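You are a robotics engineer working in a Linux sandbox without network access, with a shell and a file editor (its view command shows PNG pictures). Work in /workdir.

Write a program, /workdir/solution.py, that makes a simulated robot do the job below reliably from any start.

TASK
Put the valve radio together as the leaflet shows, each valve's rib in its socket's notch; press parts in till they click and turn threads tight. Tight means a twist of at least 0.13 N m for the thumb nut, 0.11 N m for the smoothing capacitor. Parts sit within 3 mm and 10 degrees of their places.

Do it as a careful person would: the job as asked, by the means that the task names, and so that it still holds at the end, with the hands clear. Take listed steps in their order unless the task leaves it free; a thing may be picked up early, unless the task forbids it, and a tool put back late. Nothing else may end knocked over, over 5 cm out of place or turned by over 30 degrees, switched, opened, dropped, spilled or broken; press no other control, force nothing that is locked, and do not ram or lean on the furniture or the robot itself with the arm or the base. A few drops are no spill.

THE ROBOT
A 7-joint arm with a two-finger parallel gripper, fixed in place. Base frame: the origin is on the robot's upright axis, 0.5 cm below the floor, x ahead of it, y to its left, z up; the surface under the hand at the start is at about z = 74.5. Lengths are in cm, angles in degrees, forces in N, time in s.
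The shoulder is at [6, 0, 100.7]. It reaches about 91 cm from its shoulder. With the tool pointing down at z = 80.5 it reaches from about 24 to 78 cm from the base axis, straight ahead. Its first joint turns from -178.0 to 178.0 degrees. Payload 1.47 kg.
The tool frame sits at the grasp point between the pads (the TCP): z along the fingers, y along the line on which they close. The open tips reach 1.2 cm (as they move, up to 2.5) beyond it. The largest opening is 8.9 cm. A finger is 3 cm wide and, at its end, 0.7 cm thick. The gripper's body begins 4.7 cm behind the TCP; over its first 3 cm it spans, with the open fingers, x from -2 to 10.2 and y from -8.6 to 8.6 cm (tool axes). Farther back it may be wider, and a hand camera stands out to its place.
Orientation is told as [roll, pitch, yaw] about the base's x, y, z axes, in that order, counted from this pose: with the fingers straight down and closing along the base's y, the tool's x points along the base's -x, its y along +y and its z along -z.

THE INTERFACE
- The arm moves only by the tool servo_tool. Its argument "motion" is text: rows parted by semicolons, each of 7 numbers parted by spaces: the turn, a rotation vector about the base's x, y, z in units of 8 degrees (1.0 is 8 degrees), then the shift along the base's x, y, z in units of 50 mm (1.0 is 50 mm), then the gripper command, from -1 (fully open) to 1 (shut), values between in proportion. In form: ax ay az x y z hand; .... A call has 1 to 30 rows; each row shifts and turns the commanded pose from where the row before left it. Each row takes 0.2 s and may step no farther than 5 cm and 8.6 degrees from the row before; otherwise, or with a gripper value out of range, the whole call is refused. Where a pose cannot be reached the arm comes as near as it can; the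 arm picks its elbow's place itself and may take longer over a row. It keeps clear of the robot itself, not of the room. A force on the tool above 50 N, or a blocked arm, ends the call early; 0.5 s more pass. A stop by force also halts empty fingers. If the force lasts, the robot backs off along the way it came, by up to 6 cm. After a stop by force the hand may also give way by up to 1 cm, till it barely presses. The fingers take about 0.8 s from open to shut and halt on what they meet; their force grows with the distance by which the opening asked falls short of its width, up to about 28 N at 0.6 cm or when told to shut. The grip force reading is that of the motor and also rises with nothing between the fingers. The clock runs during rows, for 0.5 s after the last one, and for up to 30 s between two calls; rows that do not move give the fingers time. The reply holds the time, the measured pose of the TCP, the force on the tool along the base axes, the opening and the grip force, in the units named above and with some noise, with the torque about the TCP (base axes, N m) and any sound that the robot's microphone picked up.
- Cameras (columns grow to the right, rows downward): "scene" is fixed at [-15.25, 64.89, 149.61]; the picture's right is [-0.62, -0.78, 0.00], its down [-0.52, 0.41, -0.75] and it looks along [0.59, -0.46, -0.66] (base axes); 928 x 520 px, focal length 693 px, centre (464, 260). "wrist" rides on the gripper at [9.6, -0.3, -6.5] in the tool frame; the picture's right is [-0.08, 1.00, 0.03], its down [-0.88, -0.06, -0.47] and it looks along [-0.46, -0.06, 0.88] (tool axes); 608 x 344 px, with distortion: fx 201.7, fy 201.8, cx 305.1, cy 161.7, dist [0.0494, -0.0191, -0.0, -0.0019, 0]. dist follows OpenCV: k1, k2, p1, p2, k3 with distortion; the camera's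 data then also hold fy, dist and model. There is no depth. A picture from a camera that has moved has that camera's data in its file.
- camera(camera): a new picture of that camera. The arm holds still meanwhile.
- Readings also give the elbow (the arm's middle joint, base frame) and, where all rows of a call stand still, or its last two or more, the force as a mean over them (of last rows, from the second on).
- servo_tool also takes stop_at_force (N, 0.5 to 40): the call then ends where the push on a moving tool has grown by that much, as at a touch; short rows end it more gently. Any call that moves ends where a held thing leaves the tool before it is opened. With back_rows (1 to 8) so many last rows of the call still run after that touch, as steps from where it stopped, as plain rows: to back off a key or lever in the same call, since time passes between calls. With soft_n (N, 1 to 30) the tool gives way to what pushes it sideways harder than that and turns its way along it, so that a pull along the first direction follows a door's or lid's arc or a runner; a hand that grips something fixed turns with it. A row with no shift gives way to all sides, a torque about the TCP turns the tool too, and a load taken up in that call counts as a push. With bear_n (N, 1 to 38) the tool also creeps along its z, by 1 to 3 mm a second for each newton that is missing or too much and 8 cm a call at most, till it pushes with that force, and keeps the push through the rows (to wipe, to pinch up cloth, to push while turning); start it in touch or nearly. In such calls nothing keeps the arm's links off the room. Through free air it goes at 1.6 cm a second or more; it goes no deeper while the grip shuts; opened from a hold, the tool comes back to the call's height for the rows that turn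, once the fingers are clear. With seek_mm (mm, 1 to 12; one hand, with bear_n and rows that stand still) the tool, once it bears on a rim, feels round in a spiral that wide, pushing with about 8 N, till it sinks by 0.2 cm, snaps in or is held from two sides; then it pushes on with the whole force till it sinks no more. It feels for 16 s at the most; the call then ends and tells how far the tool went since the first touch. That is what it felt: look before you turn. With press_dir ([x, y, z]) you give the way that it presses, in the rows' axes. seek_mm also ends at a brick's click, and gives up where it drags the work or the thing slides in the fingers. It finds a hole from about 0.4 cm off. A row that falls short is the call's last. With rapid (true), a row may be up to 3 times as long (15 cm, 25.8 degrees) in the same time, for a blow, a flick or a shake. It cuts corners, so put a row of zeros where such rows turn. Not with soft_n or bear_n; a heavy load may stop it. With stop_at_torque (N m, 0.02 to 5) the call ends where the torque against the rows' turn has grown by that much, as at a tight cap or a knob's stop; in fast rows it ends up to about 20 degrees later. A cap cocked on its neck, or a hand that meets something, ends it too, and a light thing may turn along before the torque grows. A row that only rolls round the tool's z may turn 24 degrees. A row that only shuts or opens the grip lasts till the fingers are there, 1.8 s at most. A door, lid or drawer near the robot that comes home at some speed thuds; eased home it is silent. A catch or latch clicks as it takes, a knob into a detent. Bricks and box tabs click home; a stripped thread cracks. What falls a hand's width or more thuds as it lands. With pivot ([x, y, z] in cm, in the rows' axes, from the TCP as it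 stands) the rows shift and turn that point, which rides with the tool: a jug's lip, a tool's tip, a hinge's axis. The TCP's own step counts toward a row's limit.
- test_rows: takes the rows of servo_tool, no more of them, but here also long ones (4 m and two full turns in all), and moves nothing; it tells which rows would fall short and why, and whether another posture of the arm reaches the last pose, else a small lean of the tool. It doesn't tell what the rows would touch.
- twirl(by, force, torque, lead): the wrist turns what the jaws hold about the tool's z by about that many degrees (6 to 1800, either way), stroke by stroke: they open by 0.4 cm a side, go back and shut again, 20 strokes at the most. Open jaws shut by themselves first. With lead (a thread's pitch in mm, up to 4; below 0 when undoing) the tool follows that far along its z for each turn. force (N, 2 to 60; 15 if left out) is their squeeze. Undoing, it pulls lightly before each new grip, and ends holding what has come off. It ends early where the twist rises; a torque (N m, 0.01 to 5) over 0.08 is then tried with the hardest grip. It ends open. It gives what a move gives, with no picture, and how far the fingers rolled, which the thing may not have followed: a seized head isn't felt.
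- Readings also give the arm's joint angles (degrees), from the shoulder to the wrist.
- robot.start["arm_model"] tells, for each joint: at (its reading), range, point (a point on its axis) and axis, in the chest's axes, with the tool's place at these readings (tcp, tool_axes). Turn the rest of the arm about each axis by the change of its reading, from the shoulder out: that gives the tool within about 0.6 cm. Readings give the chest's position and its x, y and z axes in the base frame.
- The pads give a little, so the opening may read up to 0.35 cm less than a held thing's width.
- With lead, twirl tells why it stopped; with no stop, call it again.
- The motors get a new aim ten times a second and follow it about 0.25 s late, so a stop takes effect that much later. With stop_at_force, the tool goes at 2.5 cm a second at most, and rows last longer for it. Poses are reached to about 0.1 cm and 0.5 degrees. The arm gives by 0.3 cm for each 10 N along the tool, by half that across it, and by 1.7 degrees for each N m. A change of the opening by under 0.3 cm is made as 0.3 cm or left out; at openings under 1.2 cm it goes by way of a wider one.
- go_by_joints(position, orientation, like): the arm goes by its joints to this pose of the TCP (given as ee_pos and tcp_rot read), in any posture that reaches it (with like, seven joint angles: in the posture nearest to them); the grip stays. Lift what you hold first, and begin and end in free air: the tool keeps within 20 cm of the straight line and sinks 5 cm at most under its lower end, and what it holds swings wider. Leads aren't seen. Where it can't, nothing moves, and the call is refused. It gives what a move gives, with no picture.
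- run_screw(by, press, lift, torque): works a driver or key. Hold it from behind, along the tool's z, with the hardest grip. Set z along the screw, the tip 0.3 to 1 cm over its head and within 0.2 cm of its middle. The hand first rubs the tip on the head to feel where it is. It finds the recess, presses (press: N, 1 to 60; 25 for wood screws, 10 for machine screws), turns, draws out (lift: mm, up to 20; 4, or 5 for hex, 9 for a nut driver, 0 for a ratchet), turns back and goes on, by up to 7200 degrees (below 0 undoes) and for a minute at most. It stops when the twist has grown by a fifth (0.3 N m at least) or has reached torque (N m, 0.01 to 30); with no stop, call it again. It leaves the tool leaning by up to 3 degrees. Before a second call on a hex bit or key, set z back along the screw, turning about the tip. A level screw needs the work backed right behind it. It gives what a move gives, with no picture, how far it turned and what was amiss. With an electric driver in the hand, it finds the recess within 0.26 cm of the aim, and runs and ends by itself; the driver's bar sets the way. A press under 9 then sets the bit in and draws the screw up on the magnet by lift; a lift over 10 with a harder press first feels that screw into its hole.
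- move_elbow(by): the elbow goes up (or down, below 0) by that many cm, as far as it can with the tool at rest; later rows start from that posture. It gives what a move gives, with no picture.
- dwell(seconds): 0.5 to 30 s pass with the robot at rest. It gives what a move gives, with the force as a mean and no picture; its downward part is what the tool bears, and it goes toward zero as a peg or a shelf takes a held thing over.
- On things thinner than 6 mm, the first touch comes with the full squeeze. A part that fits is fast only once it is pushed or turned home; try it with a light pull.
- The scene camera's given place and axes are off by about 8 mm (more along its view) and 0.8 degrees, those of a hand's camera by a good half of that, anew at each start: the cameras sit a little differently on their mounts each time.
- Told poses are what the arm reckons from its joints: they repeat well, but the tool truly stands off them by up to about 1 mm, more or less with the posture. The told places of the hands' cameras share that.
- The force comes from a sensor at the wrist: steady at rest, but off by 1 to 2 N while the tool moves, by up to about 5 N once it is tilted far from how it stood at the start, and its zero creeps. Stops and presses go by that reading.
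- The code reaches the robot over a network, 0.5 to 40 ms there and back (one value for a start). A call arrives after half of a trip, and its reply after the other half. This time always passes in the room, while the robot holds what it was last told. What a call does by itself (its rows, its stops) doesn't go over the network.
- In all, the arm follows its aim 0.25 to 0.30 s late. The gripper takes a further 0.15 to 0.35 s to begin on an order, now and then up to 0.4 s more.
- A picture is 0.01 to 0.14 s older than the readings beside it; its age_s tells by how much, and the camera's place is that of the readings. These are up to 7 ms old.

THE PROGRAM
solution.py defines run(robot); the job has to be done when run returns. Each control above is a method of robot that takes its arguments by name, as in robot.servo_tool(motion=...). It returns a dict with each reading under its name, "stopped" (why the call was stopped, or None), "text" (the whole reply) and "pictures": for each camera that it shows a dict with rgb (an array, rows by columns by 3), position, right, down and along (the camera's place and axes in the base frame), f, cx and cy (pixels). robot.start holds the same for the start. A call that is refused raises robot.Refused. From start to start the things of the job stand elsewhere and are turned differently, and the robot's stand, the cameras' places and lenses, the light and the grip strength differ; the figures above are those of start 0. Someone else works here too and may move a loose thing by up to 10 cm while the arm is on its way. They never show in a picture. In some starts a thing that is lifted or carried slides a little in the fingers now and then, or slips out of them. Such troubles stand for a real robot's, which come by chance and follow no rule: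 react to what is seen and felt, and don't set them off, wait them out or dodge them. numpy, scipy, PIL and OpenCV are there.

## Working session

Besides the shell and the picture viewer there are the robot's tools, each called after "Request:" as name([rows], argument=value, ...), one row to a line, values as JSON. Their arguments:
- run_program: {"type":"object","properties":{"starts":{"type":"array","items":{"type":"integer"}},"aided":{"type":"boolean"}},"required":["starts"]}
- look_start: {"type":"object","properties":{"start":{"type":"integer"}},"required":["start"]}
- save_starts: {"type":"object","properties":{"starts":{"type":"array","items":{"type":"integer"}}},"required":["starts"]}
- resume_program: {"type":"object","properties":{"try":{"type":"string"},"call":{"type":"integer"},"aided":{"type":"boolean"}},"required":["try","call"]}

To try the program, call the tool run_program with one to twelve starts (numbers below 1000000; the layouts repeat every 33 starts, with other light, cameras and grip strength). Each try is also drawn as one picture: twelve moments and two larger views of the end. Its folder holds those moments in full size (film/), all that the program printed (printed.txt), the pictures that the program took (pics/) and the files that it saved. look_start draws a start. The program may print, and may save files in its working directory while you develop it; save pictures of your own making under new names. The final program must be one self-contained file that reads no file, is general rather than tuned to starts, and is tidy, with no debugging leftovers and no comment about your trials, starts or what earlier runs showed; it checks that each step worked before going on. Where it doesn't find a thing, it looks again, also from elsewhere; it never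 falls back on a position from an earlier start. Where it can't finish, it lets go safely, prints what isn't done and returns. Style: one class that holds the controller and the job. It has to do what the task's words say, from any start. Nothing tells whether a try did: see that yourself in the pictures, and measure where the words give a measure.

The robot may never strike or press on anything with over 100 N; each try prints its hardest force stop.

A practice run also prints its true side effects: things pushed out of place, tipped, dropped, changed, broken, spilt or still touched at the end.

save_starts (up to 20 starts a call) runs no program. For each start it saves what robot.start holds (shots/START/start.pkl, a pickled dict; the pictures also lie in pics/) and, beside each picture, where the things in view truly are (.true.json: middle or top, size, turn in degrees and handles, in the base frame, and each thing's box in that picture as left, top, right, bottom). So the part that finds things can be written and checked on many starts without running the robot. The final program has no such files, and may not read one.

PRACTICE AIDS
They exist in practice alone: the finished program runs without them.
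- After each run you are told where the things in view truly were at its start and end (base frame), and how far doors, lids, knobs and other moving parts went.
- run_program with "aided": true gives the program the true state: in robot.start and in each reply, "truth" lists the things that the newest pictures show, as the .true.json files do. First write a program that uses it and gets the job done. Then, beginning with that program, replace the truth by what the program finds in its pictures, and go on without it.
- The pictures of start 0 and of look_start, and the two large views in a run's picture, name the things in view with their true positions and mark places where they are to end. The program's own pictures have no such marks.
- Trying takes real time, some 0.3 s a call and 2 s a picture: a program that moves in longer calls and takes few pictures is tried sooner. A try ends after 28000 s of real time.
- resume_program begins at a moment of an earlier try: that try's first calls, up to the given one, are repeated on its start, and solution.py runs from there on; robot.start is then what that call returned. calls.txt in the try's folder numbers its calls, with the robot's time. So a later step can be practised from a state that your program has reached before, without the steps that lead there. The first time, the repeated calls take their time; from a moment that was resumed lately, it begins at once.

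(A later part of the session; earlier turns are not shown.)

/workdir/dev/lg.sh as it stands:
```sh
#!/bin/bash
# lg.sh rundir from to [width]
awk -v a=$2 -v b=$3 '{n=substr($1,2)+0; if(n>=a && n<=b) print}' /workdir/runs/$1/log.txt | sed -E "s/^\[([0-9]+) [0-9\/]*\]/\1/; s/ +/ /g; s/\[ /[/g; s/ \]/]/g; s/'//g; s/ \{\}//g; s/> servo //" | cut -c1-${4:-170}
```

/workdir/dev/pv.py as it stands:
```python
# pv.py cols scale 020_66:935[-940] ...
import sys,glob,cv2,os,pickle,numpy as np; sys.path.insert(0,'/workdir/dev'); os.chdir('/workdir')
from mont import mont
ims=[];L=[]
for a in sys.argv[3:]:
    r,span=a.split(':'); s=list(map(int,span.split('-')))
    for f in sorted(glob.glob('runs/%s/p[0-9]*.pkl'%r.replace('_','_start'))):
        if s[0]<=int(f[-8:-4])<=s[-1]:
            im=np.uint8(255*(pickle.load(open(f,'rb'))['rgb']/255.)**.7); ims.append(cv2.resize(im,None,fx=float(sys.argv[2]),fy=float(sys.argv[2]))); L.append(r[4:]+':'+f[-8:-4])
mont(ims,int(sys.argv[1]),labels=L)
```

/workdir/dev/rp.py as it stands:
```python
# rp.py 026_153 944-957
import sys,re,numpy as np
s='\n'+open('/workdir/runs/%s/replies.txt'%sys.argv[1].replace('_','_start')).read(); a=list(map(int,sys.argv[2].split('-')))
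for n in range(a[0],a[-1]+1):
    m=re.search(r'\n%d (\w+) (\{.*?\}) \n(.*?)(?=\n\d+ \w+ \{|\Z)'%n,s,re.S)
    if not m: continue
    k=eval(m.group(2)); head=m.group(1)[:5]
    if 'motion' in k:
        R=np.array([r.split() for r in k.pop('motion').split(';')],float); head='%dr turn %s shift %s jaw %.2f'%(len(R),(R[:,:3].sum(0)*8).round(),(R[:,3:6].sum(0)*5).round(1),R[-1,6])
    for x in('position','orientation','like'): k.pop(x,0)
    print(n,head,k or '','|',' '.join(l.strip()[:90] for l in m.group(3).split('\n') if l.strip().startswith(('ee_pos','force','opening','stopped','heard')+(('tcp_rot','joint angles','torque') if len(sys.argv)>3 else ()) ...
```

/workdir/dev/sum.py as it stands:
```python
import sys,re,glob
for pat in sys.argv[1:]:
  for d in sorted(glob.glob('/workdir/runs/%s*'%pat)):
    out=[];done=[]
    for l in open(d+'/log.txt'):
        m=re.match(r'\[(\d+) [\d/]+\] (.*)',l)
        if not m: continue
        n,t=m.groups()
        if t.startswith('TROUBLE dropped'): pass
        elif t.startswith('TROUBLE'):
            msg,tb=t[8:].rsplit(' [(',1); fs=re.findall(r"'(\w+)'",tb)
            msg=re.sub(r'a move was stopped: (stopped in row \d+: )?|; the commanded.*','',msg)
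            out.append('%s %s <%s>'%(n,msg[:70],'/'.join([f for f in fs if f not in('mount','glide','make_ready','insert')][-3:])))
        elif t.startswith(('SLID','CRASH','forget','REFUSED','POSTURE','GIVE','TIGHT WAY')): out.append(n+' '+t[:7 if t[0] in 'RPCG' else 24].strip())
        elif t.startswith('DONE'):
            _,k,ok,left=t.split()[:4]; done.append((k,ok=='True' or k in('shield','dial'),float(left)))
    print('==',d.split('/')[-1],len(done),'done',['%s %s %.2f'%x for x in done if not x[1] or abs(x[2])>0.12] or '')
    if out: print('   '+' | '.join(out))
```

Request:
run_program(starts=[1008,1009,1010,1011,1012,1013,1014,1015,1016,1017], aided=false)

```text
start 1008: the program ran to its end; ended at 2019 s after 1057 calls; force stops 0; side effects: none; picture: runs/041_start1008/film.png
truly, at the start (base frame, cm): radio chassis middle [47.8, -11.1, 79.3], turned -85.0 degrees; round shield middle [37.6, 16.0, 77.9], turned -142.0 degrees; round shield middle [71.5, 1.2, 77.9], turned 19.0 degrees; dial plate middle [48.8, -48.3, 76.2], turned 11.0 degrees; grey radio valve middle [72.5, 22.9, 76.0], turned -105.0 degrees; grey radio valve middle [62.6, 16.2, 75.9], turned 180.0 degrees; red radio valve middle [39.5, 32.4, 76.1], turned -79.0 degrees; gold radio valve middle [68.2, -7.9, 76.3], turned -42.0 degrees; clear radio valve middle [51.2, 28.4, 76.4], turned 11.0 degrees; square coil can middle [37.9, 26.2, 76.2], turned 110.0 degrees; cream knob middle [45.4, 16.0, 75.6], turned -139.0 degrees; thumb nut middle [60.4, -15.3, 75.3], turned -65.0 degrees; square coil can middle [56.8, 15.0, 76.2], turned 74.0 degrees; cream knob middle [49.4, 19.4, 75.6], turned -171.0 degrees; thumb nut middle [68.8, -35.5, 75.3], turned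 30.0 degrees; smoothing capacitor middle [66.1, -26.2, 76.1], turned -119.0 degrees
truly, at the end (base frame, cm): radio chassis middle [47.8, -11.1, 79.3], turned -85.0 degrees; round shield middle [53.6, -2.6, 81.8], turned -168.0 degrees; round shield middle [53.0, 3.5, 81.8], turned 14.0 degrees; dial plate middle [41.5, -7.9, 82.1], turned -85.0 degrees; red radio valve middle [54.1, -8.8, 81.9], turned -84.0 degrees; gold radio valve middle [54.7, -14.9, 82.3], turned -84.0 degrees; clear radio valve middle [48.9, -24.0, 82.8], turned -86.0 degrees; square coil can middle [47.8, -6.2, 81.6], turned 95.0 degrees; cream knob middle [40.9, -1.2, 83.5], turned 156.0 degrees; thumb nut middle [42.4, -18.9, 82.9], turned -156.0 degrees; square coil can middle [47.3, -0.1, 81.6], turned 95.0 degrees; cream knob middle [42.0, -14.3, 83.5], turned 144.0 degrees; thumb nut middle [40.4, 3.4, 82.9], turned 135.0 degrees; smoothing capacitor middle [48.4, -12.4, 81.9], turned 40.0 degrees; voltage link middle [48.8, -17.8, 80.3], turned 95.0 degrees; cartridge fuse middle [42.6, -24.7, 79.9], turned 95.0 degrees
real 2169 cpu 112

start 1009: the program ran to its end; ended at 2302 s after 1233 calls; force stops 0; side effects: none; picture: runs/041_start1009/film.png
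truly, at the start (base frame, cm): radio chassis middle [40.7, 14.8, 78.4], turned -87.0 degrees; round shield middle [26.6, 60.1, 77.0], turned 164.0 degrees; round shield middle [54.9, 33.2, 77.0], turned -133.0 degrees; dial plate middle [45.9, -26.6, 75.0], turned -179.0 degrees; grey radio valve middle [23.3, 42.3, 74.9], turned -91.0 degrees; grey radio valve middle [35.1, 53.0, 74.9], turned -78.0 degrees; red radio valve middle [43.2, 46.5, 75.0], turned 2.0 degrees; gold radio valve middle [51.4, 47.9, 75.2], turned 129.0 degrees; clear radio valve middle [33.1, 43.6, 75.3], turned 57.0 degrees; square coil can middle [47.0, 57.4, 75.1], turned -57.0 degrees; cream knob middle [26.9, 18.5, 74.5], turned 168.0 degrees; thumb nut middle [27.0, 3.7, 74.2], turned -137.0 degrees; square coil can middle [24.9, 28.8, 75.1], turned -68.0 degrees; cream knob middle [57.5, 60.0, 74.5], turned 93.0 degrees; thumb nut middle [27.5, -1.2, 74.2], turned 118.0 degrees; smoothing capacitor middle [58.3, 7.4, 75.0], turned -58.0 degrees
truly, at the end (base frame, cm): radio chassis middle [40.7, 14.8, 78.4], turned -87.0 degrees; round shield middle [47.3, 23.5, 81.1], turned 156.0 degrees; round shield middle [47.0, 30.0, 81.1], turned -120.0 degrees; dial plate middle [34.1, 18.5, 81.4], turned -87.0 degrees; grey radio valve middle [46.9, 30.1, 80.7], turned -88.0 degrees; red radio valve middle [47.6, 16.9, 81.2], turned -87.0 degrees; gold radio valve middle [47.9, 10.4, 81.6], turned -89.0 degrees; clear radio valve middle [41.3, 1.0, 82.1], turned -87.0 degrees; square coil can middle [41.0, 19.9, 80.9], turned -87.0 degrees; cream knob middle [33.8, 25.6, 82.9], turned -79.0 degrees; thumb nut middle [34.7, 6.7, 82.3], turned 77.0 degrees; square coil can middle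 [40.7, 26.5, 80.9], turned 93.0 degrees; cream knob middle [34.5, 11.6, 82.9], turned -13.0 degrees; thumb nut middle [33.6, 30.5, 82.3], turned -1.0 degrees; smoothing capacitor middle [41.3, 13.4, 81.3], turned 90.0 degrees; voltage link middle [41.5, 7.6, 79.5], turned -87.0 degrees
real 2327 cpu 156

start 1010: the program ran to its end; ended at 1973 s after 1067 calls; force stops 0; side effects: none; picture: runs/041_start1010/film.png
truly, at the start (base frame, cm): radio chassis middle [36.8, -19.2, 78.7], turned -92.0 degrees; round shield middle [40.4, 20.8, 77.3], turned -121.0 degrees; round shield middle [57.1, 0.4, 77.3], turned 46.0 degrees; dial plate middle [35.4, -60.9, 75.5], turned -26.0 degrees; grey radio valve middle [27.8, 28.9, 75.2], turned 62.0 degrees; grey radio valve middle [23.3, 6.9, 75.2], turned 55.0 degrees; red radio valve middle [51.3, 8.5, 75.3], turned -7.0 degrees; gold radio valve middle [55.3, -10.1, 75.6], turned -85.0 degrees; clear radio valve middle [59.7, 20.0, 75.7], turned 166.0 degrees; square coil can middle [41.2, 8.6, 75.4], turned -46.0 degrees; cream knob middle [33.5, 5.8, 74.9], turned -72.0 degrees; thumb nut middle [22.7, -26.2, 74.5], turned 23.0 degrees; square coil can middle [51.4, 19.7, 75.4], turned -79.0 degrees; cream knob middle [27.7, 16.4, 74.9], turned 36.0 degrees; thumb nut middle [24.5, -47.9, 74.5], turned -108.0 degrees; smoothing capacitor middle [52.7, -23.5, 75.3], turned 145.0 degrees
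truly, at the end (base frame, cm): radio chassis middle [36.8, -19.2, 78.7], turned -92.0 degrees; round shield middle [43.9, -11.1, 81.3], turned 167.0 degrees; round shield middle [44.2, -4.7, 81.3], turned 35.0 degrees; dial plate middle [30.7, -15.0, 81.7], turned -92.0 degrees; red radio valve middle [43.7, -17.6, 81.4], turned -92.0 degrees; gold radio valve middle [43.5, -24.1, 81.8], turned -93.0 degrees; clear radio valve middle [36.2, -32.8, 82.3], turned -92.0 degrees; square coil can middle [37.7, -7.6, 81.1], turned -92.0 degrees; cream knob middle [30.9, -8.0, 83.1], turned 115.0 degrees; thumb nut middle [30.2, -26.6, 82.5], turned -66.0 degrees; square coil can middle [37.5, -14.1, 81.1], turned -2.0 degrees; cream knob middle [30.4, -21.8, 83.1], turned 24.0 degrees; thumb nut middle [31.1, -3.1, 82.5], turned -172.0 degrees; smoothing capacitor middle [37.2, -20.6, 81.5], turned 113.0 degrees; voltage link middle [37.0, -26.3, 79.8], turned 88.0 degrees; cartridge fuse middle [29.5, -32.6, 79.3], turned 88.0 degrees
real 2067 cpu 107

start 1011: the program ran to its end; ended at 2058 s after 1136 calls; force stops 0; side effects: none; picture: runs/041_start1011/film.png
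truly, at the start (base frame, cm): radio chassis middle [41.9, -3.9, 79.6], turned -98.0 degrees; round shield middle [46.4, 39.1, 78.2], turned -42.0 degrees; round shield middle [74.4, 28.3, 78.2], turned -55.0 degrees; dial plate middle [44.1, -42.3, 76.4], turned 5.0 degrees; grey radio valve middle [58.4, -11.3, 76.2], turned -39.0 degrees; grey radio valve middle [27.3, 7.9, 76.1], turned 43.0 degrees; red radio valve middle [60.6, 15.9, 76.3], turned -9.0 degrees; gold radio valve middle [59.6, 27.4, 76.5], turned 108.0 degrees; clear radio valve middle [50.0, 18.0, 76.6], turned -49.0 degrees; square coil can middle [40.2, 31.4, 76.4], turned 174.0 degrees; cream knob middle [27.3, -27.4, 75.8], turned 29.0 degrees; thumb nut middle [55.1, 39.4, 75.5], turned 165.0 degrees; square coil can middle [34.8, 36.8, 76.4], turned 8.0 degrees; cream knob middle [39.2, 42.4, 75.8], turned -110.0 degrees; thumb nut middle [39.8, -50.0, 75.5], turned 39.0 degrees; smoothing capacitor middle [53.5, -27.9, 76.3], turned 135.0 degrees
truly, at the end (base frame, cm): radio chassis middle [41.9, -3.9, 79.6], turned -98.0 degrees; round shield middle [50.8, 9.9, 82.3], turned -100.0 degrees; round shield middle [49.8, 3.4, 82.3], turned -55.0 degrees; dial plate middle [36.2, 1.0, 82.6], turned -98.0 degrees; grey radio valve middle [50.7, 9.9, 81.9], turned -98.0 degrees; grey radio valve middle [49.8, 3.5, 81.9], turned -101.0 degrees; red radio valve middle [49.0, -3.0, 82.4], turned -99.0 degrees; gold radio valve middle [48.1, -9.5, 82.8], turned -100.0 degrees; clear radio valve middle [40.0, -17.4, 83.3], turned -97.0 degrees; square coil can middle [44.0, 7.6, 82.1], turned -98.0 degrees; cream knob middle [37.1, 7.9, 84.1], turned 112.0 degrees; thumb nut middle [34.6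, -10.7, 83.5], turned 35.0 degrees; square coil can middle [43.1, 1.1, 82.1], turned -8.0 degrees; cream knob middle [35.3, -5.9, 84.1], turned 172.0 degrees; thumb nut middle [37.8, 12.7, 83.5], turned 57.0 degrees; smoothing capacitor middle [42.2, -5.4, 82.5], turned -82.0 degrees
real 2209 cpu 113

start 1012: the program ran to its end; ended at 1970 s after 1100 calls; force stops 0; side effects: none; picture: runs/041_start1012/film.png
truly, at the start (base frame, cm): radio chassis middle [35.9, 4.7, 77.8], turned -86.0 degrees; round shield middle [57.9, 36.7, 76.3], turned 146.0 degrees; round shield middle [34.2, 44.7, 76.3], turned -14.0 degrees; dial plate middle [47.0, -33.0, 74.4], turned -6.0 degrees; grey radio valve middle [47.9, 45.9, 74.3], turned 16.0 degrees; grey radio valve middle [31.0, 53.0, 74.3], turned -179.0 degrees; red radio valve middle [63.7, 22.3, 74.4], turned -83.0 degrees; gold radio valve middle [52.8, 17.4, 74.6], turned -119.0 degrees; clear radio valve middle [41.5, 47.4, 74.7], turned 21.0 degrees; square coil can middle [25.9, 39.0, 74.5], turned -111.0 degrees; cream knob middle [58.4, -0.2, 74.0], turned -83.0 degrees; thumb nut middle [59.5, -21.4, 73.6], turned 66.0 degrees; square coil can middle [51.0, 34.5, 74.5], turned 96.0 degrees; cream knob middle [28.9, 29.0, 74.0], turned 101.0 degrees; thumb nut middle [36.3, -45.6, 73.6], turned -145.0 degrees; smoothing capacitor middle [51.2, -6.4, 74.4], turned 107.0 degrees
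truly, at the end (base frame, cm): radio chassis middle [35.9, 4.7, 77.8], turned -86.0 degrees; round shield middle [41.7, 20.0, 80.4], turned 179.0 degrees; round shield middle [42.1, 13.5, 80.4], turned -19.0 degrees; dial plate middle [29.3, 8.3, 80.7], turned -86.0 degrees; red radio valve middle [42.6, 7.0, 80.5], turned -86.0 degrees; gold radio valve middle [43.1, 0.6, 80.9], turned -85.0 degrees; clear radio valve middle [36.9, -8.8, 81.4], turned -87.0 degrees; square coil can middle [36.0, 9.8, 80.2], turned 94.0 degrees; cream knob middle [28.8, 15.1, 82.2], turned 11.0 degrees; thumb nut middle [30.2, -3.4, 81.6], turned -83.0 degrees; square coil can middle [35.5, 16.2, 80.2], turned 94.0 degrees; cream knob middle [29.8, 1.4, 82.2], turned 55.0 degrees; thumb nut middle [28.5, 20.0, 81.6], turned 129.0 degrees; smoothing capacitor middle [36.5, 3.3, 80.5], turned 110.0 degrees; voltage link middle [36.9, -2.3, 78.8], turned 94.0 degrees; cartridge fuse middle [30.2, -9.3, 78.4], turned 94.0 degrees
real 2106 cpu 102

start 1013: the program ran to its end; ended at 2034 s after 1120 calls; force stops 0; side effects: none; picture: runs/041_start1013/film.png
truly, at the start (base frame, cm): radio chassis middle [41.0, 30.6, 78.0], turned -59.0 degrees; round shield middle [28.1, 58.6, 76.7], turned 56.0 degrees; round shield middle [17.5, 71.3, 76.7], turned 71.0 degrees; dial plate middle [66.8, 2.5, 75.1], turned 20.0 degrees; grey radio valve middle [17.3, 52.8, 74.8], turned 161.0 degrees; grey radio valve middle [53.3, 51.2, 74.8], turned 37.0 degrees; red radio valve middle [43.3, 61.4, 74.9], turned -55.0 degrees; gold radio valve middle [52.9, 39.9, 75.0], turned -122.0 degrees; clear radio valve middle [37.6, 68.6, 75.2], turned -108.0 degrees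; square coil can middle [10.6, 56.9, 75.0], turned -52.0 degrees; cream knob middle [21.6, 76.0, 74.5], turned -159.0 degrees; thumb nut middle [54.0, -5.8, 74.1], turned -124.0 degrees; square coil can middle [49.2, 46.0, 75.0], turned 114.0 degrees; cream knob middle [31.2, 48.9, 74.5], turned 107.0 degrees; thumb nut middle [51.1, -2.5, 74.1], turned -71.0 degrees; smoothing capacitor middle [58.2, 9.7, 77.4], turned 47.0 degrees
truly, at the end (base frame, cm): radio chassis middle [41.0, 30.6, 78.0], turned -59.0 degrees; round shield middle [39.6, 45.7, 80.4], turned 56.0 degrees; round shield middle [42.5, 40.5, 80.4], turned 133.0 degrees; dial plate middle [34.0, 31.0, 80.8], turned -59.0 degrees; grey radio valve middle [42.5, 40.5, 80.1], turned -56.0 degrees; grey radio valve middle [39.4, 45.7, 80.1], turned -61.0 degrees; red radio valve middle [45.6, 35.3, 80.6], turned -59.0 degrees; gold radio valve middle [48.7, 30.1, 80.9], turned -59.0 degrees; clear radio valve middle [47.4, 19.7, 81.4], turned -58.0 degrees; square coil can middle [39.0, 34.9, 80.2], turned -59.0 degrees; cream knob middle [37.3, 25.4, 82.1], turned 100.0 degrees; thumb nut middle [28.5, 40.3, 81.6], turned -88.0 degrees; square coil can middle [35.9, 40.1, 80.2], turned -149.0 degrees; cream knob middle [30.8, 36.4, 82.1], turned 9.0 degrees; thumb nut middle [39.6, 21.5, 81.6], turned -77.0 degrees; smoothing capacitor middle [42.1, 29.7, 80.6], turned 168.0 degrees
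real 2193 cpu 132

start 1014: the program ran to its end; ended at 1964 s after 1134 calls; force stops 0; side effects: none; picture: runs/041_start1014/film.png
truly, at the start (base frame, cm): radio chassis middle [33.4, 32.8, 79.0], turned -37.0 degrees; round shield middle [18.3, 49.4, 77.6], turned 2.0 degrees; round shield middle [-5.7, 58.8, 77.6], turned -57.0 degrees; dial plate middle [58.7, 4.4, 75.8], turned -136.0 degrees; grey radio valve middle [45.2, 43.6, 75.7], turned -103.0 degrees; grey radio valve middle [5.2, 54.0, 75.6], turned 130.0 degrees; red radio valve middle [0.4, 46.9, 75.8], turned -157.0 degrees; gold radio valve middle [25.4, 58.7, 76.0], turned 15.0 degrees; clear radio valve middle [23.8, 71.5, 76.1], turned -127.0 degrees; square coil can middle [16.3, 65.0, 75.9], turned -144.0 degrees; cream knob middle [13.1, 41.7, 75.3], turned -62.0 degrees; thumb nut middle [22.4, 21.8, 75.0], turned 85.0 degrees; square coil can middle [12.5, 57.5, 75.9], turned 52.0 degrees; cream knob middle [6.8, 68.0, 75.3], turned -80.0 degrees; thumb nut middle [70.6, 8.6, 75.0], turned -155.0 degrees; smoothing capacitor middle [51.6, 36.0, 75.8], turned 172.0 degrees
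truly, at the end (base frame, cm): radio chassis middle [33.4, 32.7, 79.0], turned -37.0 degrees; round shield middle [26.2, 46.5, 81.5], turned -15.0 degrees; round shield middle [31.1, 42.8, 81.5], turned -18.0 degrees; dial plate middle [26.6, 30.4, 81.9], turned -38.0 degrees; red radio valve middle [36.0, 39.1, 81.6], turned -39.0 degrees; gold radio valve middle [41.0, 35.3, 82.0], turned -35.0 degrees; clear radio valve middle [43.8, 24.8, 82.5], turned -37.0 degrees; square coil can middle [29.8, 36.1, 81.3], turned 143.0 degrees; cream knob middle [21.4, 34.3, 83.2], turned 180.0 degrees; thumb nut middle [35.6, 23.5, 82.7], turned -98.0 degrees; square coil can middle [24.9, 39.9, 81.3], turned -37.0 degrees; cream knob middle [31.9, 26.3, 83.2], turned -121.0 degrees; thumb nut middle [17.7, 37.2, 82.7], turned 63.0 degrees; smoothing capacitor middle [34.8, 32.3, 81.7], turned -46.0 degrees; voltage link middle [39.1, 29.0, 80.0], turned 142.0 degrees; cartridge fuse middle [40.0, 19.6, 79.6], turned -37.0 degrees
real 2085 cpu 108

start 1015: the program ran to its end; ended at 2228 s after 1193 calls; force stops 0; side effects: none; picture: runs/041_start1015/film.png
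truly, at the start (base frame, cm): radio chassis middle [44.2, -20.3, 79.6], turned -136.0 degrees; round shield middle [60.2, 9.3, 78.2], turned -152.0 degrees; round shield middle [62.9, 4.4, 78.2], turned 99.0 degrees; dial plate middle [15.8, -47.4, 76.2], turned -55.0 degrees; grey radio valve middle [76.5, -8.5, 76.1], turned -17.0 degrees; grey radio valve middle [72.7, -18.0, 76.1], turned -99.0 degrees; red radio valve middle [64.0, -7.6, 76.2], turned -140.0 degrees; gold radio valve middle [57.5, -30.1, 76.5], turned -143.0 degrees; clear radio valve middle [71.7, -2.3, 76.6], turned 175.0 degrees; square coil can middle [85.8, -14.5, 76.4], turned -165.0 degrees; cream knob middle [23.6, -21.0, 75.8], turned -101.0 degrees; thumb nut middle [11.8, -29.9, 75.4], turned 41.0 degrees; square coil can middle [71.0, 7.1, 76.4], turned -64.0 degrees; cream knob middle [80.0, 1.9, 75.8], turned 46.0 degrees; thumb nut middle [81.7, 8.7, 75.4], turned -72.0 degrees; smoothing capacitor middle [40.0, -50.4, 76.3], turned -55.0 degrees
truly, at the end (base frame, cm): radio chassis middle [44.2, -20.3, 79.6], turned -136.0 degrees; round shield middle [55.0, -19.5, 82.3], turned -148.0 degrees; round shield middle [59.7, -14.9, 82.3], turned 82.0 degrees; dial plate middle [42.7, -12.9, 82.6], turned -136.0 degrees; red radio valve middle [50.3, -24.0, 82.4], turned -138.0 degrees; gold radio valve middle [45.6, -28.6, 82.8], turned -140.0 degrees; clear radio valve middle [34.3, -29.8, 83.3], turned -136.0 degrees; square coil can middle [52.9, -12.5, 82.1], turned -46.0 degrees; square coil can middle [48.2, -17.1, 82.1], turned 44.0 degrees; cream knob middle [37.7, -17.7, 84.1], turned -49.0 degrees; thumb nut middle [34.2, -21.1, 83.5], turned 136.0 degrees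; smoothing capacitor middle [43.5, -21.6, 82.5], turned 15.0 degrees; voltage link middle [39.4, -25.6, 80.7], turned 44.0 degrees; cartridge fuse middle [29.5, -25.0, 80.2], turned -136.0 degrees; parts block middle [24.3, -37.8, 76.1], turned -129.0 degrees; dial rest middle [15.6, -47.7, 75.4], turned -63.0 degrees
real 2319 cpu 127

start 1016: the program ran to its end; ended at 1885 s after 1046 calls; force stops 0; side effects: none; picture: runs/041_start1016/film.png
truly, at the start (base frame, cm): radio chassis middle [41.9, 22.9, 79.0], turned -56.0 degrees; round shield middle [25.9, 56.7, 77.7], turned -26.0 degrees; round shield middle [21.1, 31.2, 77.7], turned -23.0 degrees; dial plate middle [64.9, -5.4, 75.9], turned 61.0 degrees; grey radio valve middle [47.3, 47.7, 75.7], turned -44.0 degrees; grey radio valve middle [46.3, 65.3, 75.7], turned 169.0 degrees; red radio valve middle [39.4, 50.5, 75.9], turned -67.0 degrees; gold radio valve middle [18.4, 67.9, 76.1], turned 44.0 degrees; clear radio valve middle [31.2, 45.5, 76.2], turned -134.0 degrees; square coil can middle [21.9, 36.2, 77.4], turned -76.0 degrees; cream knob middle [49.2, -7.0, 75.5], turned -33.0 degrees; thumb nut middle [37.3, 64.0, 75.2], turned -66.0 degrees; square coil can middle [20.7, 44.5, 76.0], turned 27.0 degrees; cream knob middle [37.2, 56.4, 75.5], turned 106.0 degrees; thumb nut middle [48.1, -1.2, 75.2], turned -179.0 degrees; smoothing capacitor middle [52.3, 38.4, 75.9], turned 104.0 degrees
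truly, at the end (base frame, cm): radio chassis middle [41.9, 22.9, 79.0], turned -56.0 degrees; round shield middle [42.8, 33.4, 81.7], turned -23.0 degrees; round shield middle [39.5, 37.9, 81.5], turned -99.0 degrees; grey radio valve middle [39.4, 37.9, 81.1], turned -60.0 degrees; grey radio valve middle [42.8, 33.5, 81.4], turned -51.0 degrees; red radio valve middle [46.2, 27.9, 81.7], turned -50.0 degrees; gold radio valve middle [49.6, 22.9, 82.0], turned -55.0 degrees; clear radio valve middle [48.9, 12.4, 82.4], turned -56.0 degrees; square coil can middle [36.3, 32.1, 81.3], turned -146.0 degrees; cream knob middle [49.2, -7.0, 75.5], turned -33.0 degrees; thumb nut middle [37.3, 64.0, 75.2], turned -66.0 degrees; square coil can middle [39.6, 27.1, 81.3], turned -56.0 degrees; cream knob middle [37.2, 56.4, 75.5], turned 106.0 degrees; thumb nut middle [48.1, -1.2, 75.2], turned -179.0 degrees; smoothing capacitor middle [43.0, 22.1, 81.6], turned -58.0 degrees; voltage link middle [46.0, 17.7, 80.0], turned -56.0 degrees
Stopped, as the dial is not in the fingers as it should be. Not done: dial, nut, nut, knob, knob
real 2037 cpu 373

start 1017: the program ran to its end; ended at 1929 s after 1053 calls; force stops 0; side effects: none; picture: runs/041_start1017/film.png
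truly, at the start (base frame, cm): radio chassis middle [42.7, 22.4, 79.0], turned -48.0 degrees; round shield middle [15.4, 51.4, 77.7], turned -100.0 degrees; round shield middle [9.2, 51.3, 77.7], turned -57.0 degrees; dial plate middle [72.2, -5.7, 76.0], turned 50.0 degrees; grey radio valve middle [17.2, 63.6, 75.8], turned -123.0 degrees; grey radio valve middle [45.0, 55.6, 75.8], turned 139.0 degrees; red radio valve middle [41.6, 46.8, 75.9], turned 144.0 degrees; gold radio valve middle [58.5, 30.2, 76.2], turned -27.0 degrees; clear radio valve middle [40.4, 68.3, 76.2], turned 79.0 degrees; square coil can middle [18.2, 43.5, 76.0], turned -54.0 degrees; cream knob middle [9.6, 39.3, 75.5], turned 15.0 degrees; thumb nut middle [59.0, -15.6, 75.2], turned 160.0 degrees; square coil can middle [25.5, 46.6, 76.0], turned 112.0 degrees; cream knob middle [43.6, 2.7, 75.5], turned -109.0 degrees; thumb nut middle [47.6, 40.4, 75.2], turned 86.0 degrees; smoothing capacitor middle [64.1, 21.6, 75.9], turned 74.0 degrees
truly, at the end (base frame, cm): radio chassis middle [42.7, 22.4, 79.0], turned -47.0 degrees; round shield middle [38.2, 36.9, 81.5], turned -148.0 degrees; round shield middle [42.2, 32.4, 81.5], turned -105.0 degrees; dial plate middle [35.9, 21.2, 81.8], turned -48.0 degrees; red radio valve middle [46.3, 27.9, 81.6], turned -45.0 degrees; gold radio valve middle [50.4, 23.5, 82.0], turned -47.0 degrees; clear radio valve middle [51.3, 13.1, 82.5], turned -49.0 degrees; square coil can middle [35.8, 30.6, 81.3], turned -47.0 degrees; cream knob middle [40.2, 16.5, 83.1], turned -33.0 degrees; square coil can middle [39.9, 26.1, 81.3], turned 42.0 degrees; cream knob middle [31.6, 25.9, 83.1], turned -15.0 degrees; thumb nut middle [43.3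, 13.2, 82.6], turned 36.0 degrees; smoothing capacitor middle [44.0, 21.7, 81.6], turned -80.0 degrees; voltage link middle [47.5, 17.8, 80.0], turned 132.0 degrees; cartridge fuse middle [46.8, 8.8, 79.6], turned -47.0 degrees; parts block middle [64.5, 2.7, 75.8], turned -42.0 degrees
real 2041 cpu 103
```

```bash
cd /workdir && python3 dev/sum.py 041 | cut -c1-1200
```

```text
== 041_start1008 17 done 
== 041_start1009 17 done 
   334 SLID | 615 the capacitor has been moved <take> | 711 the fuse is not in the fingers as it should be <take/check_grip> | 737 the fuse is not in the fingers as it should be <take/check_grip>
== 041_start1010 17 done 
== 041_start1011 17 done ['grey True -0.13', 'fuse True -0.15']
   777 the fuse does not go into its seat <lead_in>
== 041_start1012 17 done 
   605 the held thing left the tool <take/lift_off> | 700 REFUSED | 913 SLID | 943 the nut does not go into its seat <lead_in>
== 041_start1013 17 done 
   810 the held thing left the tool <travel>
== 041_start1014 17 done 
   558 the can does not go into its seat <lead_in> | 693 the held thing left the tool <put_down/travel> | 1015 TIGHT WAY 0.01 | 1087 SLID
== 041_start1015 18 done ['fuse True -0.38']
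   781 the fuse is not in its place <>
== 041_start1016 12 done 
   111 the held thing left the tool <put_down/travel> | 183 SLID | 462 TIGHT WAY 0.08 | 617 the held thing left the tool <put_down/travel> | 871 the held thing left the tool <travel> | 967 there is no way to grip the dial <> | 979 there is no way to grip the dial <> | 990 the dial's pointer was not seen <read_dial> | 1001 there is no way to grip the dial <> | 1017 the dial has been moved <take> | 1042 the dial is not in the fingers as it should be <turn_over/take/check_grip> | 1042 GIVE UP
== 041_start1017 17 done 
   270 TIGHT WAY 0.09
```

View /workdir/runs/041_start1016/film.png

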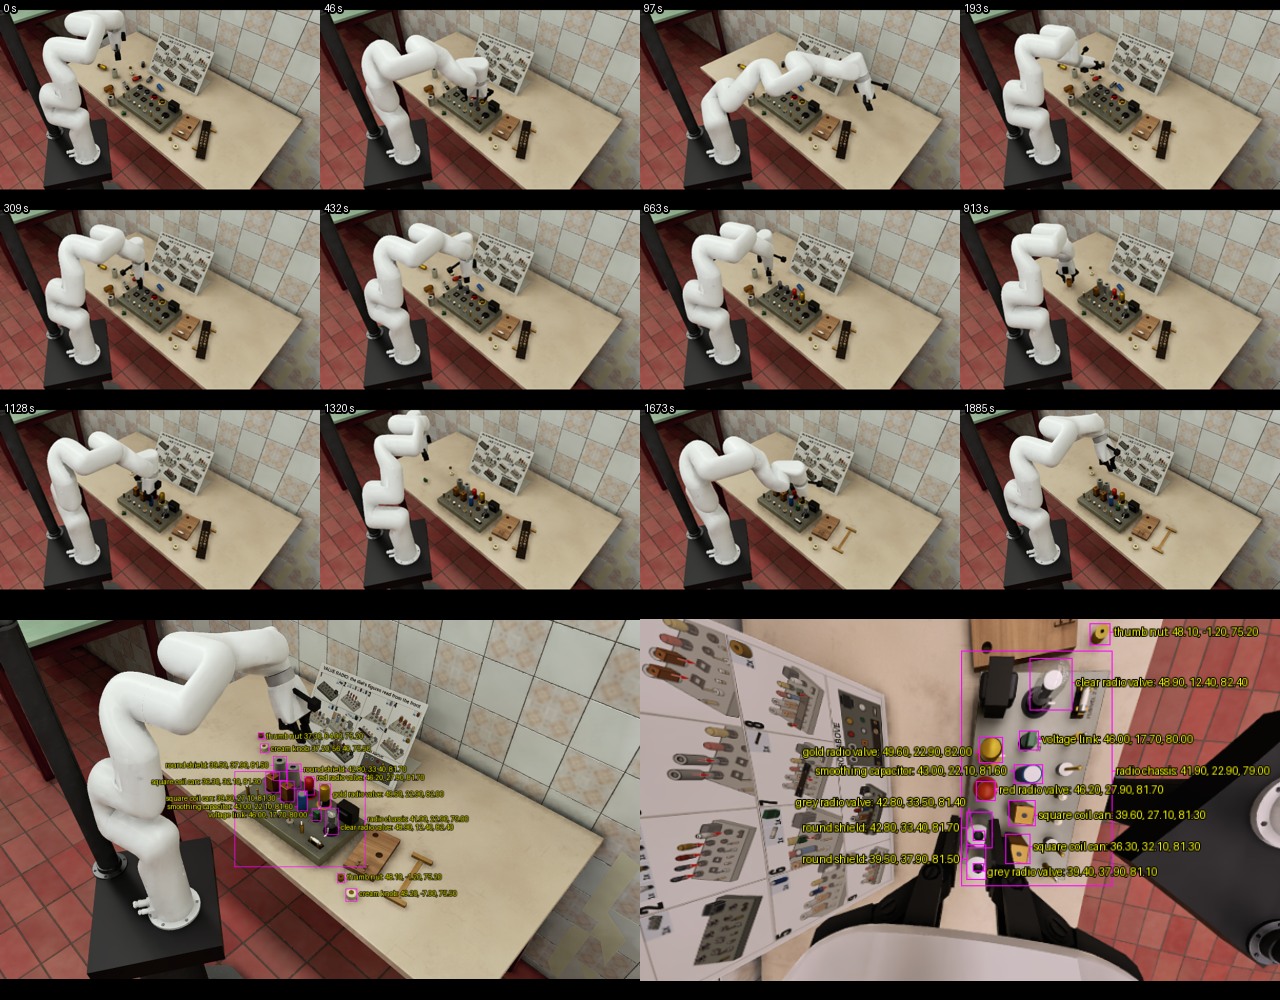

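```bash
cd /workdir && dev/lg.sh 041_start1016 860 1046 150 | grep -v MARGINS; python3 dev/rp.py 041_1016 869-872 | cut -c1-180; rm -f v/m.png; python3 dev/pv.py 3 0.8 041_1016:872-890 041_1016:955-967 041_1016:1012-1042
```

```text
861 look dial [(0.69, 0.69, 0)] [64.84 -5.42 75.83] 
861 pointer 0.7 0.79 [0.7, 0.71, 0.71]
861 plan dial 0.81 lean 0.0 0.0 to [34.92 22.74 81.57] 0.0
865 last look 0.75 [0.09 0.06]
867 lift 0.0 1.8 0.0 0.0
870 z 91.94 F [-0.6 -0.2 -0.9] T [0.01 -0.09 -0.02] open 3.25 {stopped: stopped in row 5: the held thing left the tool; the commanded pose is now the 
871 z 91.95 F [-0.4 -0.2 -0.8] T [0.02 -0.05 -0.02] open 0.00 {heard: thud}
871 TROUBLE a move was stopped: stopped in row 5: the held thing left the tool; the commanded pose is now the measured one [(mount, 2108), (insert, 20
877 chassis 0.52 0.9 [-0.01 -0.01] 0.02
892 look dial [(0.2, 0.06, 7)] [37.65 13.3 82.51] 
898 look dial [(0.15, 0.12, 14)] [35.15 6.47 76.14] 
951 look dial [(0.18, 0.67, 4)] [50.31 24.83 75.08] 
959 look dial [(0.21, 0.38, 19)] [49.79 25.39 77.46] 
959 stock dial 0.38 [49.79 25.39 77.46] 19.37
967 look dial [(0.16, 0.49, 24)] [50.02 25.14 77.03] 
967 pointer -1.5 0.04 [0.14, 0.48, 0.56]
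967 TROUBLE there is no way to grip the dial [(mount, 2108), (insert, 2080), (make_ready, 1950)]
972 chassis 0.51 0.83 [0.05 0.07] -0.26
979 look dial [(0.23, 0.49, 19)] [49.72 25.34 77.92] 
979 pointer -1.8 0.08 [0.34, 0.62, 0.29]
979 TROUBLE there is no way to grip the dial [(mount, 2108), (insert, 2080), (make_ready, 1950)]
984 chassis 0.54 0.86 [-0.03 -0.02] 0.22
990 look dial [(-1.0, 0.58, 28)] [49.84 25.52 76.95] 
990 pointer -1.8 0.13 [0.25, 0.79, 0.0]
990 TROUBLE the dials pointer was not seen [(mount, 2108), (insert, 2080), (make_ready, 1934), (read_dial, 1533)]
995 chassis 0.48 0.81 [-0.05 -0.02] -0.01
1001 look dial [(-1.0, 0.55, 26)] [49.95 25.4 77.03] 
1001 pointer 0.6 0.04 [0.0, 0.49, 0.39]
1001 TROUBLE there is no way to grip the dial [(mount, 2108), (insert, 2080), (make_ready, 1950)]
1006 chassis 0.48 0.83 [0.05 0.02] -0.2
1013 look dial [(0.21, 0.45, 18)] [49.62 25.35 78.91] 
1013 pointer -0.75 0.03 [0.34, 0.37, 0.3]
1013 plan dial 17.47 lean 18.1 0.0 to [19.35 55.38 74.6] 0.0
1017 last look 0.52 [0.58 0.26]
1017 TROUBLE the dial has been moved [(mount, 2108), (insert, 2080), (make_ready, 1951), (take, 1815)]
1022 chassis 0.58 0.86 [0. 0.03] 0.15
1028 look dial [(0.28, 0.9, 35)] [48.09 28.56 76.18] 
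1035 look dial [(0.18, 0.54, 8)] [49.51 25.3 78.52] 
1035 pointer 1.8 0.03 [0.54, 0.44, 0.22]
1035 plan dial 7.88 lean 25.54 68.0 to [16.65 47.88 86.39] 108.0
1039 last look 0.27 [-0.19 -0.1]
1041 z 83.04 F [-0.5 0.3 -1.1] T [-0.03 -0.11 0.02] open 0.00 {heard: pop, pop}
1041 lift 0.0 1.8 0.0 0.0
1042 TROUBLE the dial is not in the fingers as it should be [(mount, 2108), (insert, 2080), (make_ready, 1935), (turn_over, 1907), (take, 1825), (chec
1042 GIVE UP Traceback (most recent call last):
1046 end
869 30r turn [  3.  -4. 182.] shift [-22.4  21.1  11.2] jaw 1.00  | ee_pos: [42.27, 15.64, 91.92] force: [-0.6, -0.4, -1.5] opening: 4.52
870 10r turn [-1. -2. 61.] shift [-7.5  7.  -3.9] jaw 1.00  | ee_pos: [38.98, 18.76, 91.94] force: [-0.6, -0.2, -0.9] opening: 3.25 stopped in row 5: the held thing left the tool; 
871 3r turn [0. 0. 0.] shift [0. 0. 0.] jaw 1.00  | ee_pos: [38.98, 18.75, 91.95] force: [-0.4, -0.2, -0.8] opening: 0.0 heard: thud
872 3r turn [0. 0. 0.] shift [0. 0. 0.] jaw 1.00  | ee_pos: [38.98, 18.75, 91.95] force: [-0.4, -0.1, -0.7] opening: 0.0
```

View /workdir/v/m.png

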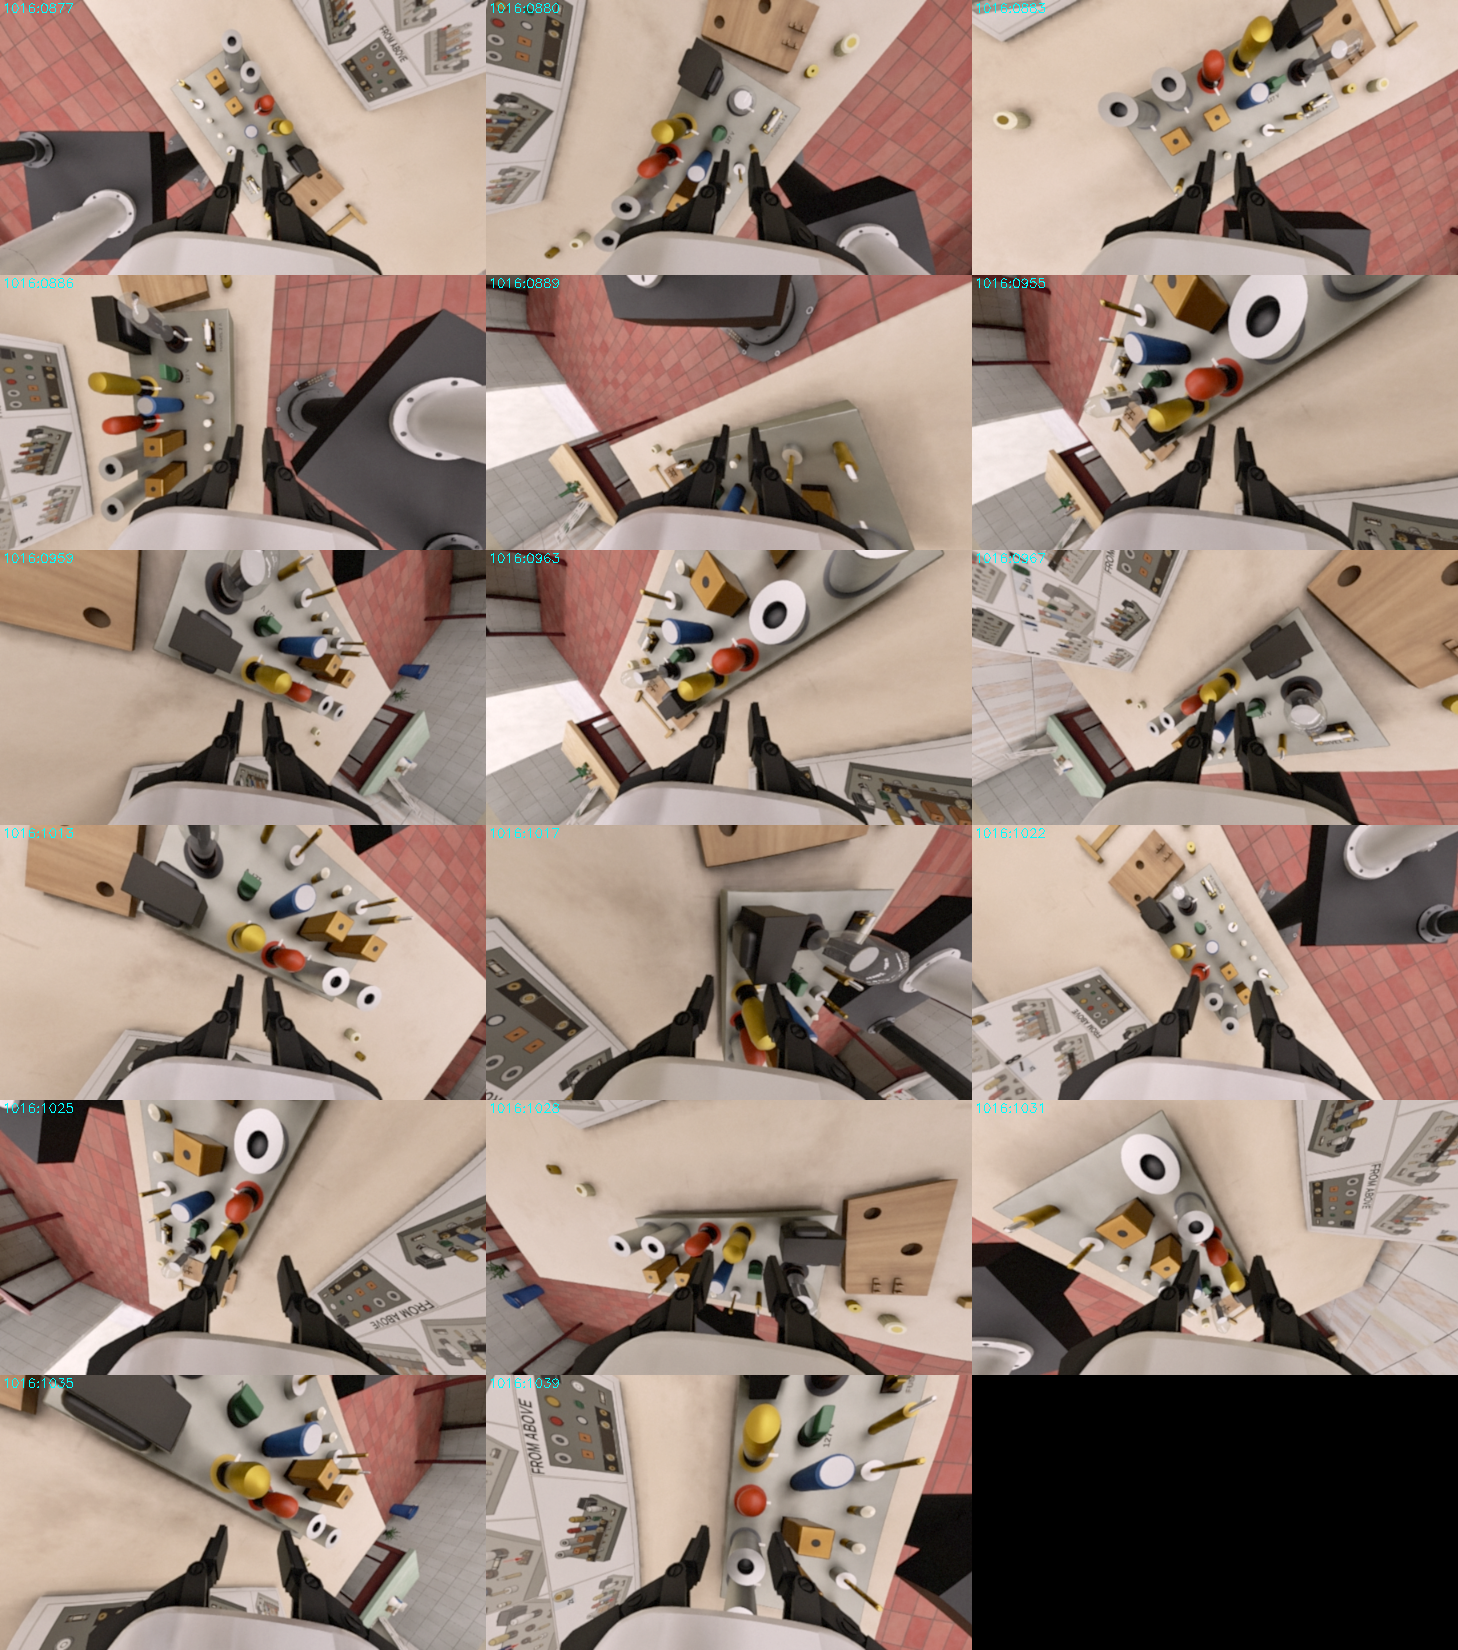

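```bash
cd /workdir && dev/lg.sh 041_start1015 745 835 130 | grep -v "bear_n"; echo; dev/lg.sh 041_start1009 698 790 130 | grep -v "bear"; echo; dev/lg.sh 041_start1011 740 820 110 | grep -v "bear\|chassis"; echo; dev/lg.sh 041_start1014 510 600 110 | grep -v "bear\|chassis"
```

```text
751 look fuse [(0.5, 0.34, 91)] [19. -33.63 77.37] 
751 plan fuse 3.6 lean 0.0 4.0 to [29.51 -24.96 80.27] 90.0
755 last look 0.37 [0.01 -0.]
757 lift 0.0 1.8 0.0 0.0
762 in hand fuse 0.79 0.79 [0.05 -0. -0.05] [0. 0.1 -0.]
762 chassis 0.28 0.66 [0.01 -0.05] -0.1
764 LEFT fuse 0.46 of 0.6
772 top at 0.44
773 after bear 8 [0.07 -0.09 -0.27] [0. 1.1 5.]
774 after bear 16 [0.13 -0.12 -0.85] [0.4 2. 9.7]
780 top at -0.38
781 DONE fuse True -0.38
781 TROUBLE the fuse is not in its place [(mount, 2120)]
786 chassis 0.54 0.89 [-0.03 0.06] 0.08
802 look fuse [(-1.0, 0.4, 84)] [29.66 -25.15 79.92] 
802 stock fuse 0.4 [29.66 -25.15 79.92] 84.54
809 look fuse [(0.56, 0.39, 91)] [29.77 -25.22 79.95] 
809 plan fuse 8.86 lean 40.0 40.0 to [4.13 -50.28 75.35] 90.0
813 last look 0.41 [-0.1 0.11]
815 lift 0.0 1.8 0.0 0.0
816 z 85.28 F [1.2 1.1 -1.2] T [-0.09 0.08 -0.03] open 3.97 {heard: pop}
819 put down 0.15
828 look fuse [(0.67, 0.39, 89)] [4.11 -50.25 75.26] 
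828 plan fuse 5.73 lean 0.0 4.0 to [29.48 -24.94 80.27] 90.0
832 last look 0.35 [-0.03 -0.01]
834 lift 0.0 1.8 0.0 0.0

704 look fuse [(0.52, 0.34, 89)] [36.1 -11.61 76.21] 
704 plan fuse 7.53 lean 10.0 10.0 to [60.73 -12.81 74.16] 90.0
708 last look 0.32 [-0. -0.02]
710 lift 0.0 1.8 0.0 0.0
711 TROUBLE the fuse is not in the fingers as it should be [(mount, 2108), (insert, 2080), (make_ready, 1951), (take, 1825), (chec
716 put down -0.03
721 chassis 0.41 0.86 [-0.04 -0.04] -0.04
729 look fuse [(-1.0, 0.36, 90)] [36.16 -11.6 76.18] 
729 plan fuse 8.62 lean 10.0 10.0 to [60.73 -12.81 74.16] 90.0
734 last look 0.33 [0.04 0.06]
736 lift 0.0 1.8 0.0 0.0
737 TROUBLE the fuse is not in the fingers as it should be [(mount, 2108), (insert, 2080), (make_ready, 1951), (take, 1825), (chec
742 put down -0.04
747 chassis 0.54 0.88 [-0.01 -0.01] -0.03
756 look fuse [(-1.0, 0.32, 91)] [36.16 -11.63 76.18] 
756 plan fuse 9.43 lean 30.0 30.0 to [60.73 -12.81 74.16] 90.0
760 last look 0.46 [0.02 -0.02]
762 lift 0.0 1.8 0.0 0.0
766 put down -0.02
774 look fuse [(0.6, 0.41, 89)] [60.78 -12.85 74.18] 
774 plan fuse 5.48 lean 0.0 0.0 to [60.73 -15.31 74.16] 90.0
778 last look 0.35 [-0. -0.]
780 lift 0.0 1.8 0.0 0.0
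784 put down 0.01

740 look fuse [(0.56, 0.31, 89)] [32.87 -28.07 77.36] 
740 plan fuse 3.47 lean 0.0 0.0 to [33.29 -16.5 80.4] 90.0
744 last look 0.32 [0.2 -0.23]
746 lift 0.0 1.8 0.0 0.0
751 in hand fuse 0.42 0.76 [0.06 0. 0.19] [-0. 0.11 0.]
753 LEFT fuse 0.86 of 0.6
758 in hand fuse 0.39 0.77 [0.19 -0. 0.22] [0. 0.32 -0.]
760 LEFT fuse 0.9 of 0.6
765 in hand fuse 0.39 0.67 [0.23 -0. 0.2] [0. 0.4 -0.]
767 LEFT fuse 0.88 of 0.6
772 in hand fuse 0.42 0.83 [0.2 0. 0.23] [0. 0.34 -0.]
774 LEFT fuse 0.87 of 0.6
777 TROUBLE the fuse does not go into its seat [(mount, 2108), (insert, 2087), (lead_in, 1980)]
782 put down 0.13
794 look fuse [(-1.0, 0.35, 99)] [33. -28.15 77.2] 
794 plan fuse 6.37 lean 0.0 4.0 to [33.26 -16.44 80.38] 90.0
798 last look 0.32 [-0.1 -0.14]
800 lift 0.0 1.8 0.0 0.0
805 in hand fuse 0.24 0.49 [0.13 -0. 0.04] [0. 0.23 -0.]
807 LEFT fuse 0.75 of 0.6
815 top at 0.45
819 DONE fuse True -0.15

510 put down 0.14
521 look can [(0.52, 0.79, 0)] [8.28 55.21 77.22] 
521 plan can 0.37 lean 0.0 0.0 to [24.85 39.86 78.34] 0.0
525 last look 0.82 [0.04 -0.01]
527 lift 0.0 1.8 0.0 0.0
532 in hand can 0.54 0.54 [0.09 0. -0.06] [-0.01 1.5 0.01]
534 LEFT can 2.28 of 0.76
539 in hand can 0.58 0.57 [0.02 0. 0.] [-0.02 1.33 0.01]
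541 LEFT can 2.28 of 0.76
546 in hand can 0.56 0.56 [0. 0. -0.03] [-0.02 1.24 0.01]
548 LEFT can 2.22 of 0.76
553 in hand can 0.57 0.56 [-0.04 0. -0.04] [-0.01 0.96 0.]
555 LEFT can 2.24 of 0.76
558 TROUBLE the can does not go into its seat [(mount, 2108), (insert, 2087), (lead_in, 1980)]
563 put down 1.74
574 look can [(0.5, 0.8, 0)] [8.22 55.64 77.18] 
574 plan can 0.56 lean 0.0 0.0 to [24.81 39.85 78.37] 0.0
578 last look 0.81 [-0.01 -0.01]
580 lift 0.0 1.8 0.0 0.0
585 in hand can 0.84 0.87 [-0.08 0. -0.08] [-0.02 -1.9 0.01]
587 LEFT can -0.06 of 0.76
599 top at 0.09
```

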